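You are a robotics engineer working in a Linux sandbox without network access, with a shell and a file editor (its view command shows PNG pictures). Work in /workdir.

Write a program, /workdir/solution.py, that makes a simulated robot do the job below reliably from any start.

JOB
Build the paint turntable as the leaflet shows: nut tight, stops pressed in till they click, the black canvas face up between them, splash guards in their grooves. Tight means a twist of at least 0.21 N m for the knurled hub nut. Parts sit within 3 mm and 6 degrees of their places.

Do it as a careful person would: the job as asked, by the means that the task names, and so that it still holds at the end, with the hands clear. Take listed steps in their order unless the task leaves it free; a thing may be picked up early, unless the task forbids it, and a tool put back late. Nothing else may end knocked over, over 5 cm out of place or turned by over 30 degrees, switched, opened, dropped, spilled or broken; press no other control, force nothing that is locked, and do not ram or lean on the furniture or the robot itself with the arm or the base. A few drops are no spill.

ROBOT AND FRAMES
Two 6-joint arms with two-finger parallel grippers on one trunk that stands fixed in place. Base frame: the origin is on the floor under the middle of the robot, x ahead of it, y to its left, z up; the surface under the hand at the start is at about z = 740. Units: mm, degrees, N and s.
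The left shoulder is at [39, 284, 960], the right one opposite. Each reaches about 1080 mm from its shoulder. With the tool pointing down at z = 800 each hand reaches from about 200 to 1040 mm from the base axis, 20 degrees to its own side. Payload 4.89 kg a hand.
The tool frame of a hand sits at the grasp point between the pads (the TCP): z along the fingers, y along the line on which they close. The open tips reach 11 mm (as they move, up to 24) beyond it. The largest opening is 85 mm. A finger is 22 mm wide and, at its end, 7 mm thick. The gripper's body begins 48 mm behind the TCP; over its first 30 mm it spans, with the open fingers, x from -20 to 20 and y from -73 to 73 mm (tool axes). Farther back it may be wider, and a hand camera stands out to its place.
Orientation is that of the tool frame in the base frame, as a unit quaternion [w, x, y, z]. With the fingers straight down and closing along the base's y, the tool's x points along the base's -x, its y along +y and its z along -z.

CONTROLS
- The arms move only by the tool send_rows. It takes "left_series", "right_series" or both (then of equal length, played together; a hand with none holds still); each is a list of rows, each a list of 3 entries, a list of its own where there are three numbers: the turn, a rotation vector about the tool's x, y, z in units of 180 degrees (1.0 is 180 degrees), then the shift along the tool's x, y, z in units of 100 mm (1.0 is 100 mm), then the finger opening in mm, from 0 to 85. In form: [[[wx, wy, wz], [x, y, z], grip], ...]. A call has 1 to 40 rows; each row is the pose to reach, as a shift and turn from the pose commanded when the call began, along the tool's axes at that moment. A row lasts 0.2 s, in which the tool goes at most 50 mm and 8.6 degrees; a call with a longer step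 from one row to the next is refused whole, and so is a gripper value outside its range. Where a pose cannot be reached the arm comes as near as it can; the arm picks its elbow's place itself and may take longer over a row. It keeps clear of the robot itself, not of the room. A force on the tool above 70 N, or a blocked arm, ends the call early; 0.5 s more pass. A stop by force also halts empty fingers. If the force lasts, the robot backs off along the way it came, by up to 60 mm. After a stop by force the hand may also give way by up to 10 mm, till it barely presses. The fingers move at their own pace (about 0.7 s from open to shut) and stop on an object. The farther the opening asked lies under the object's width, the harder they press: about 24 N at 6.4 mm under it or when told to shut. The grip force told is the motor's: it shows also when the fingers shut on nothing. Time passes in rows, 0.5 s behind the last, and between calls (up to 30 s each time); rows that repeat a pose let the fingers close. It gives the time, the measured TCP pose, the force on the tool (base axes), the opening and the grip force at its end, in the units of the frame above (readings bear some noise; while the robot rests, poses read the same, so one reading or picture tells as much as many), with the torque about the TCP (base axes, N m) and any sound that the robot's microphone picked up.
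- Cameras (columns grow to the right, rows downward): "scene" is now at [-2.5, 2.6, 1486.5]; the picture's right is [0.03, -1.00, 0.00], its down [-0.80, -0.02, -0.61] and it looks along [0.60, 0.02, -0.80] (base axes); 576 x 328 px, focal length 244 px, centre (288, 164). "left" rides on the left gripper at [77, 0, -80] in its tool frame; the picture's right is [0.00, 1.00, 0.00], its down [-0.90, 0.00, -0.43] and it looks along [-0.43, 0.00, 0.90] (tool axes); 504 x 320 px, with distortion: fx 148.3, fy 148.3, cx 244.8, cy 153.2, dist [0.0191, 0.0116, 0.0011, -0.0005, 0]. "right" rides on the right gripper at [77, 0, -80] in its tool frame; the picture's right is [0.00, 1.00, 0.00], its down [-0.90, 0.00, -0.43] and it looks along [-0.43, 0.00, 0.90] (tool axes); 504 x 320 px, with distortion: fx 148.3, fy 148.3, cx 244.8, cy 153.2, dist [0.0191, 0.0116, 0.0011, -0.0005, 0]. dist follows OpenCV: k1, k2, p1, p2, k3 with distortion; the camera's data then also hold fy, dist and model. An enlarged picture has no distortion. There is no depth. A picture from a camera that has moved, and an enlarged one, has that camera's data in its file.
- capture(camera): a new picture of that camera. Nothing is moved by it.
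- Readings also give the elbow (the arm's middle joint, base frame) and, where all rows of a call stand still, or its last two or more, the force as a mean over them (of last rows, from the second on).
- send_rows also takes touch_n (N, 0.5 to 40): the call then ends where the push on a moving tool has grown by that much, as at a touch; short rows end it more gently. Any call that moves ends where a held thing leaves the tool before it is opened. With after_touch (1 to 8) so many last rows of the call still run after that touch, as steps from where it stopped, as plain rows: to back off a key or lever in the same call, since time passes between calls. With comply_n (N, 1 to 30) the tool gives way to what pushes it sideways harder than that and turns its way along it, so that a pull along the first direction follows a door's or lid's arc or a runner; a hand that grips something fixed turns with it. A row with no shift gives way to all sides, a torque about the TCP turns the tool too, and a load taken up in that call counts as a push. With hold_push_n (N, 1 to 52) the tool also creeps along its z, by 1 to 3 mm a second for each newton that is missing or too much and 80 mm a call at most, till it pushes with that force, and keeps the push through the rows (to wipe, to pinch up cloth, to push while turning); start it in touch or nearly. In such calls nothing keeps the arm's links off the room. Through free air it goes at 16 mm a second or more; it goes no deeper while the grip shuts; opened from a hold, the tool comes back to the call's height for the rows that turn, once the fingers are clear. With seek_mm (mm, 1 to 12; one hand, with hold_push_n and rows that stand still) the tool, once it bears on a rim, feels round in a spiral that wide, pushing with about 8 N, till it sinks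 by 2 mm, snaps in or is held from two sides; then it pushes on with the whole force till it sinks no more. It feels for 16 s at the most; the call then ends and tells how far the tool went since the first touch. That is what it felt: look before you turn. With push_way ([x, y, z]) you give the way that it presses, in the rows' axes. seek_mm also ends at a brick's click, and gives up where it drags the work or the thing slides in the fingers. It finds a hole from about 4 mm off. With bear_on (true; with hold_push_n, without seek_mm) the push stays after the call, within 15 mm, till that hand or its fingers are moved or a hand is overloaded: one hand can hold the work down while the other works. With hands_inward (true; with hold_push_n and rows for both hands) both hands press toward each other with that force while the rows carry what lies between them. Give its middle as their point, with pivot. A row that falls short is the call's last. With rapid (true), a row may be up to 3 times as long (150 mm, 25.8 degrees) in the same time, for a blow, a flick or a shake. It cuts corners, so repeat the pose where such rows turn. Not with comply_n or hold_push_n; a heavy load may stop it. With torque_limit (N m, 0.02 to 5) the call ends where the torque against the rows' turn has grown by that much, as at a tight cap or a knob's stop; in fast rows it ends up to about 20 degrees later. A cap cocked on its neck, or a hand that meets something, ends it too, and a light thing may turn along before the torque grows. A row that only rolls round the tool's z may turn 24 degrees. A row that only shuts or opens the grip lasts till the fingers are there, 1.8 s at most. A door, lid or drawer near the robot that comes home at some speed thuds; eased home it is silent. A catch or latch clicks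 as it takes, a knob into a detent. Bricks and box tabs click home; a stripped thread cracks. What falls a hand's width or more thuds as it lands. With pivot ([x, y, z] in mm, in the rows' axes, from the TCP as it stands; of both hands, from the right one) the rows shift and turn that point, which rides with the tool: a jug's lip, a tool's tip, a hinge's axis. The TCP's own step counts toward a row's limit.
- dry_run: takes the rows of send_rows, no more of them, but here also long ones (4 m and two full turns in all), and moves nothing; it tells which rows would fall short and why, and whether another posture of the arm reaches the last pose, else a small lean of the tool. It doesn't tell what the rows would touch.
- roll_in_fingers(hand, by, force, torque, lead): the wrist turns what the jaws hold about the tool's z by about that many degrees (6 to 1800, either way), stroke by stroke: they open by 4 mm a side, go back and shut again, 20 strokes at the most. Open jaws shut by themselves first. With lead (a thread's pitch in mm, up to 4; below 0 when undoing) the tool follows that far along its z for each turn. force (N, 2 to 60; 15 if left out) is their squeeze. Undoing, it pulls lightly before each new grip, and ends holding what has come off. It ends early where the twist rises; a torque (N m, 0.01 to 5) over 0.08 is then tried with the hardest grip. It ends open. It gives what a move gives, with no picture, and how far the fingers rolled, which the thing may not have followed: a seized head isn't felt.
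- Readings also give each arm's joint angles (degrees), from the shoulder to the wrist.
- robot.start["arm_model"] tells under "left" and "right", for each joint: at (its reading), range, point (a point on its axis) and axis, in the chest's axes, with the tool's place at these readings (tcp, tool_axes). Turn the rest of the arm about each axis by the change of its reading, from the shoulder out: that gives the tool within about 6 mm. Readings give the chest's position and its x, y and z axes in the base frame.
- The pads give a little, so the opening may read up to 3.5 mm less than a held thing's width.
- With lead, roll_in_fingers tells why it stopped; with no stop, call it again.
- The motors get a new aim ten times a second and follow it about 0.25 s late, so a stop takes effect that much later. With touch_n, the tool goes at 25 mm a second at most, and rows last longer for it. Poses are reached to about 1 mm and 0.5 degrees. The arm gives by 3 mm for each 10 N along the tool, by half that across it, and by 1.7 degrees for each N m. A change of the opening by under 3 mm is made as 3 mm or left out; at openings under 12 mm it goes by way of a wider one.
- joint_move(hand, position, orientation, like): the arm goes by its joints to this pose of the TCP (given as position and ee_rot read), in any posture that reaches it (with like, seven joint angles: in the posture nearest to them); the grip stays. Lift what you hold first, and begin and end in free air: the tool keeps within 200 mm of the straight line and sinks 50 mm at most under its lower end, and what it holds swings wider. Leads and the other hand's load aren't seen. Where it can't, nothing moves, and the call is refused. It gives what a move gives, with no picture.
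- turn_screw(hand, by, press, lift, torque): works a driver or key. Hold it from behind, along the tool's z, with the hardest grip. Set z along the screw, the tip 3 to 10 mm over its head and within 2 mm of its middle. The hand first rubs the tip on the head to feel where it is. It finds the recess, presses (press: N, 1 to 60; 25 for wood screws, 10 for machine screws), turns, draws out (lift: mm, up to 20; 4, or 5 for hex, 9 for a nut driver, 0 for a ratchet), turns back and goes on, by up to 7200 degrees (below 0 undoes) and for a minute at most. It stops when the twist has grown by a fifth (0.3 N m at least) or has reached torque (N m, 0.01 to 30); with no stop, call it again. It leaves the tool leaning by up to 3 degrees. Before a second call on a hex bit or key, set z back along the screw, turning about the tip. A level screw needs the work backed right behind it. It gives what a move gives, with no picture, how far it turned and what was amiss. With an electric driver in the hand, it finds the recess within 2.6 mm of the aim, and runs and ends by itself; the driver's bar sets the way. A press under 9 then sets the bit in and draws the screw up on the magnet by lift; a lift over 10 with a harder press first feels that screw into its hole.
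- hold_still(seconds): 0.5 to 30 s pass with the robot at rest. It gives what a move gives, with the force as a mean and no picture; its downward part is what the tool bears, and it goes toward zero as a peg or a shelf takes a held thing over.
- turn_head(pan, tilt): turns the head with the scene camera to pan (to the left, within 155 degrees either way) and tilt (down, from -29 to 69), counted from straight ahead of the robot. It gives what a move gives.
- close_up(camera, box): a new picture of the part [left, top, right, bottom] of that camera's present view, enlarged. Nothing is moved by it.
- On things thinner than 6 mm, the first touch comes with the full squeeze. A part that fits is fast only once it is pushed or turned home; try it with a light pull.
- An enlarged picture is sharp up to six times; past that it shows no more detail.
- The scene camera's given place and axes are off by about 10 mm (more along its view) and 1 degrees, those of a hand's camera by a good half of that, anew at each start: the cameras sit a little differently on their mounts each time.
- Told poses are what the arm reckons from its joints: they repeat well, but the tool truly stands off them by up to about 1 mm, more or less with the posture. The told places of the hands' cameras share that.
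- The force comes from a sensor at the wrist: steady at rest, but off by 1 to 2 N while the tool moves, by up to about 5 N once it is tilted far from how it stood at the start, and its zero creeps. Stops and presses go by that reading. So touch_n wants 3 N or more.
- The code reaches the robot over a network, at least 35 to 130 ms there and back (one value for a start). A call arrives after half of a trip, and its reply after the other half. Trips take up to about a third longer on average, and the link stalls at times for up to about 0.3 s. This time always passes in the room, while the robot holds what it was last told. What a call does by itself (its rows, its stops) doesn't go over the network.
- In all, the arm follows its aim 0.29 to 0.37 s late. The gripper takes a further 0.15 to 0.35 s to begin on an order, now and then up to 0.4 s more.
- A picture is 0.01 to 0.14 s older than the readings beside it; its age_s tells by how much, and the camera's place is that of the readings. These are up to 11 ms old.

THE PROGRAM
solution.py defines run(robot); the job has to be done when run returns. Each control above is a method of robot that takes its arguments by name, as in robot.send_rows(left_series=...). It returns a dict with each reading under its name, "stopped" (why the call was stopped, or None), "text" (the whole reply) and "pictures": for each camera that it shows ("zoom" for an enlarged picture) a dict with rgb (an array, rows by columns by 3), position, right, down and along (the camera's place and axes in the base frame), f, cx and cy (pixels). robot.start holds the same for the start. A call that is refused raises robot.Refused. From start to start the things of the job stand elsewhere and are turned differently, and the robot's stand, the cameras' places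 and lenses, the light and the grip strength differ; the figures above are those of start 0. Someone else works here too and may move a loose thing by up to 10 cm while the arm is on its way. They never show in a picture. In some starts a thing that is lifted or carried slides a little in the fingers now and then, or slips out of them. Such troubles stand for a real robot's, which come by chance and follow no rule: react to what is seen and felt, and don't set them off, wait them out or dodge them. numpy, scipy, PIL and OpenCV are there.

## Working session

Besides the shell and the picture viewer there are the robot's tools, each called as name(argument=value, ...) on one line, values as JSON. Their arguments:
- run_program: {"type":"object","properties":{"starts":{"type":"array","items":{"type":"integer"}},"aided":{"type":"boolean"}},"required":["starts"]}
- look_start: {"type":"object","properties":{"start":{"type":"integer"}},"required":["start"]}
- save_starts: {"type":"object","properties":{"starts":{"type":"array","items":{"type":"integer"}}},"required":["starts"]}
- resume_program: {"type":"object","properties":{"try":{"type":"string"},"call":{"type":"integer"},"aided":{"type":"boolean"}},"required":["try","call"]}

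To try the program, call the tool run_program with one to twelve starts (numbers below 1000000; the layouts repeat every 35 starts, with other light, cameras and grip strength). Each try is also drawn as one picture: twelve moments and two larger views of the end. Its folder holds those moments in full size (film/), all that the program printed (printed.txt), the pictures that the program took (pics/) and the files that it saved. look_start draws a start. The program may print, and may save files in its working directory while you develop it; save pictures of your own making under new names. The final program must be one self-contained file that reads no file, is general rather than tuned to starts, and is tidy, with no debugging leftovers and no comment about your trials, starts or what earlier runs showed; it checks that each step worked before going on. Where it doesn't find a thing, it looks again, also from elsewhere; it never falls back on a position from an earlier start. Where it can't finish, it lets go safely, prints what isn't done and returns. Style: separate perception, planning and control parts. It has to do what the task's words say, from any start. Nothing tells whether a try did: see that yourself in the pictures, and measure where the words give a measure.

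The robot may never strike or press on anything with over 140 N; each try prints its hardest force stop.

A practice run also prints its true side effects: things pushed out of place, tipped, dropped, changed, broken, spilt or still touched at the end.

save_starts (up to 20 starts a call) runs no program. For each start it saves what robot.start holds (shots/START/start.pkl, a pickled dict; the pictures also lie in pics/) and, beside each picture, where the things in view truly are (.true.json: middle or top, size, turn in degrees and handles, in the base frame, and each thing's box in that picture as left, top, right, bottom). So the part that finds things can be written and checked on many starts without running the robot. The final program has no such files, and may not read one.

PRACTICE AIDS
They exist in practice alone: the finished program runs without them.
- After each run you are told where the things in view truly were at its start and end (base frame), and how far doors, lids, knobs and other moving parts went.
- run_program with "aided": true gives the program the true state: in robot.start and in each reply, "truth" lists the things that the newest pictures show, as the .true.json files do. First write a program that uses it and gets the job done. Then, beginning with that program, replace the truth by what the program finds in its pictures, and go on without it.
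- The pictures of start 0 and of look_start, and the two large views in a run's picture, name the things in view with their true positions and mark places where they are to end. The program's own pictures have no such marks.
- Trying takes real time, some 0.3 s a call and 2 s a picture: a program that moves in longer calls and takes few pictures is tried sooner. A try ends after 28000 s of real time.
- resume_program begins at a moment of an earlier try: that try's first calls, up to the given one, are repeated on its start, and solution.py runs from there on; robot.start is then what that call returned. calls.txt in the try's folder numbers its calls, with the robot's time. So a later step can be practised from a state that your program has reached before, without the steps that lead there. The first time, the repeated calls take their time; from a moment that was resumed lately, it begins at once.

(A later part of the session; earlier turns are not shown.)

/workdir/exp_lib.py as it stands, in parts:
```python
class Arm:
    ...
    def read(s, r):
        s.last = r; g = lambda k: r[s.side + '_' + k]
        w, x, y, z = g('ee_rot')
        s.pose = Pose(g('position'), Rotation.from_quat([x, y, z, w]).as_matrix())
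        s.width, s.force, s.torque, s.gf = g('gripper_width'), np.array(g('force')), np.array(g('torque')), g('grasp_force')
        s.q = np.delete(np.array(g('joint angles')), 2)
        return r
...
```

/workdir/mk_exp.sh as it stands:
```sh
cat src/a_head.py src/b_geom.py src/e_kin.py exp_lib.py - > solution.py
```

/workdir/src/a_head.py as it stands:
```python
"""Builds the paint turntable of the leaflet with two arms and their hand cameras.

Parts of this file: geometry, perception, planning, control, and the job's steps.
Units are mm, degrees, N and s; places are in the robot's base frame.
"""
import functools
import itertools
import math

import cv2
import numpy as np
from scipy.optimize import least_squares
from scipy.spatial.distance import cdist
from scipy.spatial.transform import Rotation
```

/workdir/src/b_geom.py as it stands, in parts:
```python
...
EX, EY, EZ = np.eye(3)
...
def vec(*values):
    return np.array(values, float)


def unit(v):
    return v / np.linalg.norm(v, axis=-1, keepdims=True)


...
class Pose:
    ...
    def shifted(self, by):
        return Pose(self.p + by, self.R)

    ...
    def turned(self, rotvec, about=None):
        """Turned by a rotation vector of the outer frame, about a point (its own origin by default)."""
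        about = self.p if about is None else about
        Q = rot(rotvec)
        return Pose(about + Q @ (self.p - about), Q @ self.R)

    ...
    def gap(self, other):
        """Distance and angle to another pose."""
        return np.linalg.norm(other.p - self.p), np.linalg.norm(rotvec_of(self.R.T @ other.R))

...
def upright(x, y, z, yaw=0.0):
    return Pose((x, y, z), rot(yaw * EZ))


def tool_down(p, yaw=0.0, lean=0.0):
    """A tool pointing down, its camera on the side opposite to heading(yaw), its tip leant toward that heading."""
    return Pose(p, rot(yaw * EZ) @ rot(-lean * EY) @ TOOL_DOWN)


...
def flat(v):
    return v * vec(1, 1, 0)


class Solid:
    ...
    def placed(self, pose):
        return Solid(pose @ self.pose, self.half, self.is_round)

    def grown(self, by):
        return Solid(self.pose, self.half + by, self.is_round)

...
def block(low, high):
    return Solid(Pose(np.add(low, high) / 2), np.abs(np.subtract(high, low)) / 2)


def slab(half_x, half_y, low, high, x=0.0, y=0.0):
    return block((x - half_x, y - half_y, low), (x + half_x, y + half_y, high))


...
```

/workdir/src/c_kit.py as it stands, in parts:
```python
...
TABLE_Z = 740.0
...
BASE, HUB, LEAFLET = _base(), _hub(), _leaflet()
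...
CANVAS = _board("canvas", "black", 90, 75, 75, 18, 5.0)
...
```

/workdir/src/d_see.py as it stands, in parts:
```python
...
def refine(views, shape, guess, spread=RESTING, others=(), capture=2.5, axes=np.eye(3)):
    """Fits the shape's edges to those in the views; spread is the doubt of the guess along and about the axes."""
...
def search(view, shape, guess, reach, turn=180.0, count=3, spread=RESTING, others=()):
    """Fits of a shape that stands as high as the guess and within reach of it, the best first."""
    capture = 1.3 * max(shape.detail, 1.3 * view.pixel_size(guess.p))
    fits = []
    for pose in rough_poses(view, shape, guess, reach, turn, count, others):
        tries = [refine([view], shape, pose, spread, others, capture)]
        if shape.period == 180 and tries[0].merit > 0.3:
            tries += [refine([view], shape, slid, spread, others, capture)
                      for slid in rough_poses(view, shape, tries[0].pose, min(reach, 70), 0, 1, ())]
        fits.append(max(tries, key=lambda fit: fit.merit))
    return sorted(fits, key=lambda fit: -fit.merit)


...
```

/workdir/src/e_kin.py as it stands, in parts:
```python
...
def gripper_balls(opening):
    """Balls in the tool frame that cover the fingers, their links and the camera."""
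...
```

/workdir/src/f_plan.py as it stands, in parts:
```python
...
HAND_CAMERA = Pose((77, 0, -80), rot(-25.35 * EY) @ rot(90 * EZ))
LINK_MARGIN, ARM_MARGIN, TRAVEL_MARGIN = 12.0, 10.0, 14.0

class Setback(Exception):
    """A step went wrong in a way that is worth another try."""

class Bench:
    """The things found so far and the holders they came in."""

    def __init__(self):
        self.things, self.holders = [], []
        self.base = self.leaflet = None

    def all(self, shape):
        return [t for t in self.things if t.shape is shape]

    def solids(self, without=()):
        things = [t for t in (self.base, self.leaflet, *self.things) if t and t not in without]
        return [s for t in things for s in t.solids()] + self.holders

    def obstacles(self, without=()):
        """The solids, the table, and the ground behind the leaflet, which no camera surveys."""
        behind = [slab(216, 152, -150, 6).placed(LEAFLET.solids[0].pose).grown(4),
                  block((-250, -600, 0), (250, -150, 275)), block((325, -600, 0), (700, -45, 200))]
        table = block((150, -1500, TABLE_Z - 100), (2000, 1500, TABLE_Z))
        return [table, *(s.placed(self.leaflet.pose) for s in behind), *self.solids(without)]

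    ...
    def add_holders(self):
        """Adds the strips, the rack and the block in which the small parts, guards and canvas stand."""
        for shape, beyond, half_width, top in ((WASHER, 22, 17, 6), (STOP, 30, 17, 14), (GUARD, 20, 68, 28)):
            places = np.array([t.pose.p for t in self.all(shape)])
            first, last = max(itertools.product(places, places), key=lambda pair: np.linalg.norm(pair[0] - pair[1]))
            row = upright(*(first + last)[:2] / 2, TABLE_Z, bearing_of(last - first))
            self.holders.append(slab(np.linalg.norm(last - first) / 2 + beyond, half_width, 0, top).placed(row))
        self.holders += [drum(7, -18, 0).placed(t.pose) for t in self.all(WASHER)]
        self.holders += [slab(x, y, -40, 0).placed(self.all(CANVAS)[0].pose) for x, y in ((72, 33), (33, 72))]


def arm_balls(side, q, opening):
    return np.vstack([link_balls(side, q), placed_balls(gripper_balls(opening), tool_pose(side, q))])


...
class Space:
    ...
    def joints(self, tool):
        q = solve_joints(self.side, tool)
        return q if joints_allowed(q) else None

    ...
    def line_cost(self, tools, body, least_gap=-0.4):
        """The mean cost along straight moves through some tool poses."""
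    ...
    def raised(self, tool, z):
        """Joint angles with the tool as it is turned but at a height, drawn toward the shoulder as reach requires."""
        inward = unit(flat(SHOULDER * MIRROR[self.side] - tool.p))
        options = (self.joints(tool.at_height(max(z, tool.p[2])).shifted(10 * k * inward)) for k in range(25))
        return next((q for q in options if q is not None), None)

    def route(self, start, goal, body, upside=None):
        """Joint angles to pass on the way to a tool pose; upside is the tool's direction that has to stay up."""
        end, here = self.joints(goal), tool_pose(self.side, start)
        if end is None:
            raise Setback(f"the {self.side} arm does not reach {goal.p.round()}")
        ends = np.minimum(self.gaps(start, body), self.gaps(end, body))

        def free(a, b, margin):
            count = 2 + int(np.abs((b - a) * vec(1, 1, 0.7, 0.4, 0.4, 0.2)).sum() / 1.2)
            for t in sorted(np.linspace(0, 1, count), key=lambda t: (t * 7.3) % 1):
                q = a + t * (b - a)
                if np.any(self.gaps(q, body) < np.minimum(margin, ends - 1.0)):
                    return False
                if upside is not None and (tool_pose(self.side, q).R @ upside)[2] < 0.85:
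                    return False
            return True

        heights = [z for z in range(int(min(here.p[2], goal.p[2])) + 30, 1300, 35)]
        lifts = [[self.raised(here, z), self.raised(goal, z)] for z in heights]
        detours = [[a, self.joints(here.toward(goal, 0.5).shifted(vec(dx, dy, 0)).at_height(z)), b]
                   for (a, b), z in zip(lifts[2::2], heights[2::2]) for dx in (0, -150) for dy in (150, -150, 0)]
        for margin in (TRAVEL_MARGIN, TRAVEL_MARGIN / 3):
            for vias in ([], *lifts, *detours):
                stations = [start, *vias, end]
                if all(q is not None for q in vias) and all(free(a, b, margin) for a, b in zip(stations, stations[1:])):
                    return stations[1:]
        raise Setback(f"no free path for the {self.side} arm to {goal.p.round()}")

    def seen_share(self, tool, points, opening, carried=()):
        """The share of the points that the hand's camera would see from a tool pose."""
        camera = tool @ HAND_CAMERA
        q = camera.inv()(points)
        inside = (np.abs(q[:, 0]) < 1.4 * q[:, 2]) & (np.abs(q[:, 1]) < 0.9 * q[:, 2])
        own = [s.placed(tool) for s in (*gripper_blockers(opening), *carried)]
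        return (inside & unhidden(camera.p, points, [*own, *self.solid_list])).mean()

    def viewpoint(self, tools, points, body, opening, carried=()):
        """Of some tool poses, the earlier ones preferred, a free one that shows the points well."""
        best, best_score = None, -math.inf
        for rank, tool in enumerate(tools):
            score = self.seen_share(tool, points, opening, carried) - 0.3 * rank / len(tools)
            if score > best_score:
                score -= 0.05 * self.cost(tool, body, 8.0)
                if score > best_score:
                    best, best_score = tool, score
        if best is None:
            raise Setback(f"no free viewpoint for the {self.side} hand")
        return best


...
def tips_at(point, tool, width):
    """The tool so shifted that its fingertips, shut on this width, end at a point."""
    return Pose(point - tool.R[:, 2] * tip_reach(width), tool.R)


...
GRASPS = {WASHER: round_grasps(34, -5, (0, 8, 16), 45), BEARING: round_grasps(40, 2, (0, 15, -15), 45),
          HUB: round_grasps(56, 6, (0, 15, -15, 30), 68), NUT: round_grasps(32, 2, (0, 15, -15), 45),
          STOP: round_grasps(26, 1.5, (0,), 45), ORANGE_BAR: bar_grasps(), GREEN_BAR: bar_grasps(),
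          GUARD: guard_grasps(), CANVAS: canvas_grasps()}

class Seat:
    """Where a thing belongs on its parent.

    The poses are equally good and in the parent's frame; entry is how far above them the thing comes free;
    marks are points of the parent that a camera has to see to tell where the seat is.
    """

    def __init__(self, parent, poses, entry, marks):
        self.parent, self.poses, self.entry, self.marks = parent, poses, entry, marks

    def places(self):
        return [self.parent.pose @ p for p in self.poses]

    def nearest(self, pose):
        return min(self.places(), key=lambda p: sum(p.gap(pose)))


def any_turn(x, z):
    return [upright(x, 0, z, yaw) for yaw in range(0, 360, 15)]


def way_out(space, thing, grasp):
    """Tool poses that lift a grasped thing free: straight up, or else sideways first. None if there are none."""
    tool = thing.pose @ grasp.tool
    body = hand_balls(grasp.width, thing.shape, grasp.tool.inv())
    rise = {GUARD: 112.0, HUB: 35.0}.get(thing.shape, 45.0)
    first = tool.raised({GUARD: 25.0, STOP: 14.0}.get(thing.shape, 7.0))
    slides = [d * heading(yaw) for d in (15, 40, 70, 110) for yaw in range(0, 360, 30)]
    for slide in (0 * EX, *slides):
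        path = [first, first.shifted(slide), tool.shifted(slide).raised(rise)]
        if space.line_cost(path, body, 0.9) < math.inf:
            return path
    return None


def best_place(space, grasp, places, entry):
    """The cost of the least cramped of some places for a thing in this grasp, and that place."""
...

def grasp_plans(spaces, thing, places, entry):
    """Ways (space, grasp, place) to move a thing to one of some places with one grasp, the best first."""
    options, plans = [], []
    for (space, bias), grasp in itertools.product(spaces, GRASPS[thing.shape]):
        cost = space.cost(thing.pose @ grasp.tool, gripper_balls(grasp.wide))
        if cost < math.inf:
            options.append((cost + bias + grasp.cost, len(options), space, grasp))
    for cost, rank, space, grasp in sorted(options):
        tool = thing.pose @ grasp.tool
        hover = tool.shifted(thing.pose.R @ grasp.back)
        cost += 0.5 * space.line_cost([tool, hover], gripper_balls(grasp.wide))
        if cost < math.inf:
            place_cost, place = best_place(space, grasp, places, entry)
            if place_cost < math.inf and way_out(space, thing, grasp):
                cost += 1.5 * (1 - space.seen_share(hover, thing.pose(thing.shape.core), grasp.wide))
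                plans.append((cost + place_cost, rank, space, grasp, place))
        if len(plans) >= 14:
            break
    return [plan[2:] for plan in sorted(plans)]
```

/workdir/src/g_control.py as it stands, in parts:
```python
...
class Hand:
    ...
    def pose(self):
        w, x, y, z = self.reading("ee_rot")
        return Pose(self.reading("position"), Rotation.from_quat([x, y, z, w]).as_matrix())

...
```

```bash
cd /workdir; cat > ed.py <<'E'
def sub(path,*pairs):
    s=open(path).read()
    for a,b in zip(pairs[::2],pairs[1::2]):
        assert s.count(a)==1,(path,s.count(a),a[:80])
        s=s.replace(a,b)
    open(path,'w').write(s)
def between(path,start,end,new):
    s=open(path).read(); i=s.index(start); j=len(s) if end is None else s.index(end,i)
    open(path,'w').write(s[:i]+new+s[j:])
E
python3 - <<'E'
from ed import *
sub('src/d_see.py','''        if shape.period == 180 and tries[0].merit > 0.3:
''','''        if 0.25 < tries[0].merit < 0.8 and shape.period and shape.height < 30:
            way = pose.p - view.camera.p
            parallax = flat(way) * shape.height / max(-way[2], 50)
            tries += [refine([view], shape, tries[0].pose.shifted(k * parallax), spread, others) for k in (0.5, 1.0)]
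        if shape.period == 180 and tries[0].merit > 0.3:
''')
sub('src/f_plan.py','''class Bench:''','''class NoWay(Setback):
    """An arm cannot get to a pose."""


class Bench:''',
'''        behind = [slab(216, 152, -150, 6).placed(LEAFLET.solids[0].pose).grown(4),
                  block((-250, -600, 0), (250, -150, 275)), block((325, -600, 0), (700, -45, 200))]
''','''        behind = [slab(216, 156, -150, 6).placed(LEAFLET.solids[0].pose), block((-215, -600, 0), (215, -150, 275)),
                  block((-320, -600, 0), (320, -230, 275))]
''',
'''        self.holders += [slab(x, y, -40, 0).placed(self.all(CANVAS)[0].pose) for x, y in ((72, 33), (33, 72))]
''','''        canvas = self.all(CANVAS)[0].pose
        self.holders += [slab(x, y, -40, 0).placed(canvas) for x, y in ((72, 33), (33, 72))]
        corner = upright(canvas.p[0], self.leaflet.pose.p[1], TABLE_Z)
        self.holders += [block((x, -500, 0), (500, y, 195)).placed(corner) for x, y in ((10, -95), (80, -55))]
''',
'''"""Adds the strips, the rack and the block in which the small parts, guards and canvas stand."""''',
'''"""Adds what the parts stand in or on, and the corner past the leaflet where the paint is kept."""''',
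'raise Setback(f"the {self.side} arm does not reach','raise NoWay(f"the {self.side} arm does not reach',
'raise Setback(f"no free path','raise NoWay(f"no free path',
'raise Setback(f"no free viewpoint','raise NoWay(f"no free viewpoint')
between('src/f_plan.py','class Seat:','def way_out','''class Seat:
    """Where a thing belongs on its parent.

    The poses are equally good and in the parent's frame; entry is how far above them the thing comes free;
    marks are points of the parent that the carrying hand's camera has to see to tell where the seat is.
    """

    def __init__(self, parent, poses, entry, marks=None):
        self.parent, self.poses, self.entry, self.marks = parent, poses, entry, marks

    def places(self):
        return [self.parent.pose @ p for p in self.poses]

    def nearest(self, pose):
        return min(self.places(), key=lambda p: sum(p.gap(pose)))


def turns_at(x, z, yaws=range(0, 360, 15)):
    return [upright(x, 0, z, yaw) for yaw in yaws]


''')
between('src/f_plan.py','def grasp_plans',None,'''Plan = collections.namedtuple("Plan", "cost side grasp place")


def grasp_plans(spaces, thing, seat):
    """Ways to move a thing to its seat with one grasp, the best first."""
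    options, plans = [], []
    for space, grasp in itertools.product(spaces, GRASPS[thing.shape]):
        cost = space.cost(thing.pose @ grasp.tool, gripper_balls(grasp.wide))
        if cost < math.inf:
            options.append((cost + SIDE_COST[space.side] + grasp.cost, space, grasp))
    for cost, space, grasp in sorted(options, key=lambda option: option[0]):
        if sum(plan.side == space.side for plan in plans) >= 8:
            continue
        tool = thing.pose @ grasp.tool
        hover = tool.shifted(thing.pose.R @ grasp.back)
        cost += 0.5 * space.line_cost([tool, hover], gripper_balls(grasp.wide))
        if cost < math.inf:
            place_cost, place = best_place(space, grasp, seat.places(), seat.entry)
            if place_cost < math.inf and way_out(space, thing, grasp):
                cost += 1.5 * (1 - space.seen_share(hover, thing.pose(thing.shape.core), grasp.wide))
                plans.append(Plan(cost + place_cost, space.side, grasp, place))
    return sorted(plans, key=lambda plan: plan.cost)


def bar_ends(bars):
    """Frames at the middle of the cross whose x runs out along each half of each bar."""
    return [bar.pose @ upright(0, 0, 0, yaw) for bar in bars for yaw in (0, 180)]


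def straddle(end, radius, lean, opening):
    """The tool with a finger on either side of a bar's end, its camera outward."""
    return end @ tips_at(vec(radius, 0, 4 + lean / 30), tool_down(EZ, 180, lean), opening)


def pressing_poses(spaces, knobs):
    """The cost and, for each side, the tool pose that lays shut fingertips on one of two knobs."""
    best_cost, best_tools, shut = math.inf, None, gripper_balls(0)
    for order in (knobs, knobs[::-1]):
        options = []
        for space, knob, other in zip(spaces, order, order[::-1]):
            tools = [(tips_at(knob, tool_down(EZ, yaw).turned(lean * np.cross(EZ, unit(knob - other))), 0), lean)
                     for yaw in range(-180, 180, 20) for lean in (0, 8, 16)]
            costs = [(space.line_cost([tool.raised(6), tool.raised(40)], shut) + lean / 10, tool) for tool, lean in tools]
            options.append([(cost, tool, arm_balls(space.side, space.joints(tool), 0)) for cost, tool in costs
                            if cost < math.inf and space.joints(tool) is not None])
        for a, b in itertools.product(*options):
            if a[0] + b[0] < best_cost:
                apart = (cdist(a[2][:, :3], b[2][:, :3]) - a[2][:, 3:] - b[2][:, 3]).min()
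                cost = a[0] + b[0] + 8 * math.exp(-(apart - 35) / 12)
                if apart > 35 and cost < best_cost:
                    best_cost, best_tools = cost, {spaces[0].side: a[1], spaces[1].side: b[1]}
    return best_cost, best_tools
''')
sub('src/f_plan.py','LINK_MARGIN, ARM','SIDE_COST = {"left": 0.0, "right": 0.5}\nLINK_MARGIN, ARM')
sub('src/a_head.py','import functools','import collections\nimport functools')
E
cat t7.py
```

```text
exec(open('dev.py').read())
print(HAND_CAMERA.R, CAM.R)
OFF={}
def bench_of(s):
    b=Bench(); t=T(s,'primed')[0]['centre']; ox,oy=t[0]-1025,t[1]-20
    def th(shape,x,y,z,yaw=0): b.things.append(Thing(shape,upright(x,y,z,yaw))); return b.things[-1]
    t=T(s,'turntable base')[0]; b.base=Thing(BASE,upright(*t['centre'][:2],740,wrap(t['yaw'],90)))
    b.leaflet=Thing(LEAFLET,upright(714+ox,-262+oy,740))
    for y in (71,-1): th(WASHER,891+ox,y+oy,758)
    for x in (496,442,388,334): th(STOP,x+ox,85+oy,754)
    for y in (-103,-138,-173,-208): th(GUARD,410+ox,y+oy,746)
    th(CANVAS,1025+ox,20+oy,780)
    for sh,n in ((BEARING,'bearing'),(HUB,'turntable hub'),(NUT,'nut'),(ORANGE_BAR,'orange'),(GREEN_BAR,'green')):
        t=T(s,n)[0]; th(sh,*t['centre'][:2],740,t['yaw'])
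    b.add_holders(); return b
def space(b,side,without=()):
    o='left' if side=='right' else 'right'
    return Space(side,b.obstacles(without),arm_balls(o,solve_joints(o,PARKED[o]),85))
def do(b,thing,seat,places=None):
    t0=time.time(); r=choose_grasp([(space(b,s,[thing]),0) for s in ('left','right')],thing,seat,places)
    if r is None: print('  !!',thing.shape.name,'NO PLAN',end=''); thing.pose=seat.parent.pose@seat.poses[0]; thing.parent=seat.parent; return
    sp,g,place=r; tool=thing.pose@g.tool; out=way_out(sp,thing,g); body=hand_balls(g.width,thing.shape,g.lifted.inv())
    above=place.raised(seat.entry+12)@g.lifted
    try:
        r0=space(b,sp.side).route(solve_joints(sp.side,PARKED[sp.side]),tool.shifted(thing.pose.R@g.back),hand_balls(g.wide))
        r1=sp.route(sp.joints(out[-1]),above,body,g.lifted.R[2]); n='%d/%d'%(len(r0),len(r1))
    except Setback as e: n='!!'+str(e)
    lean=math.degrees(math.acos(-tool.R[2,2]))
    print(' | %s %s c%.1f l%d %s%s'%(thing.shape.name[:3],sp.side[0],g.cost,lean,n,' slide' if out[0].gap(out[1])[0] else ''),end='')
    if thing.shape is CANVAS: print(' yaw %d->%d cross %d j5 %d %d'%(bearing_of(tool.R[:,2]),bearing_of(above.R[:,2]),wrap(place.yaw,90),sp.joints(tool)[4],sp.joints(above)[4]),end='')
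    thing.pose=place; thing.parent=seat.parent; return place
if __name__=='__main__':
  for s in [int(a) for a in sys.argv[1:]] or [0,1,2,3,5,6,7,8,9,10,11,12,13,14,15,16,17,18,19]:
    b=bench_of(s); print(s,end=''); t0=time.time(); B=b.base; one=lambda sh:b.all(sh)[0]
    do(b,b.all(WASHER)[0],Seat(B,any_turn(0,17),30,None,6)); do(b,one(BEARING),Seat(B,any_turn(0,19),28,None))
    H=one(HUB); do(b,H,Seat(B,[upright(0,0,30,y) for y in QUARTERS],17,None))
    O,G=one(ORANGE_BAR),one(GREEN_BAR); do(b,O,Seat(H,[upright(0,0,24,y) for y in QUARTERS],33,None)); do(b,G,Seat(O,[upright(0,0,0,y) for y in (90,270)],33,None))
    do(b,b.all(WASHER)[1],Seat(H,any_turn(0,38),19,None,6)); do(b,one(NUT),Seat(H,any_turn(0,40),17,None,9))
    for st,(bar,x) in zip(b.all(STOP),((O,82),(O,-82),(G,82),(G,-82))): do(b,st,Seat(bar,any_turn(x,14),10,None,3))
    C=one(CANVAS); seat=Seat(H,[upright(0,0,48,y) for y in QUARTERS],16,None); sv=[t for t in b.things if t.rides_on(H)]
    P=[(t,t.pose) for t in sv]
    for t in sv: t.pose=t.pose.raised(-500)
    places=[upright(*B.pose.p[:2],818,y) for y in range(0,360,10)]
    do(b,C,seat,places)
    for t,p in P: t.pose=p
    C.pose=upright(*B.pose.p[:2],818,B.pose.yaw)
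    for g,y in zip(b.all(GUARD),(0,270,90,180)): do(b,g,Seat(B,[upright(*(122.5*heading(y))[:2],17,y+k) for k in (90,270)],70,None))
    print('  %.0fs'%(time.time()-t0))
```

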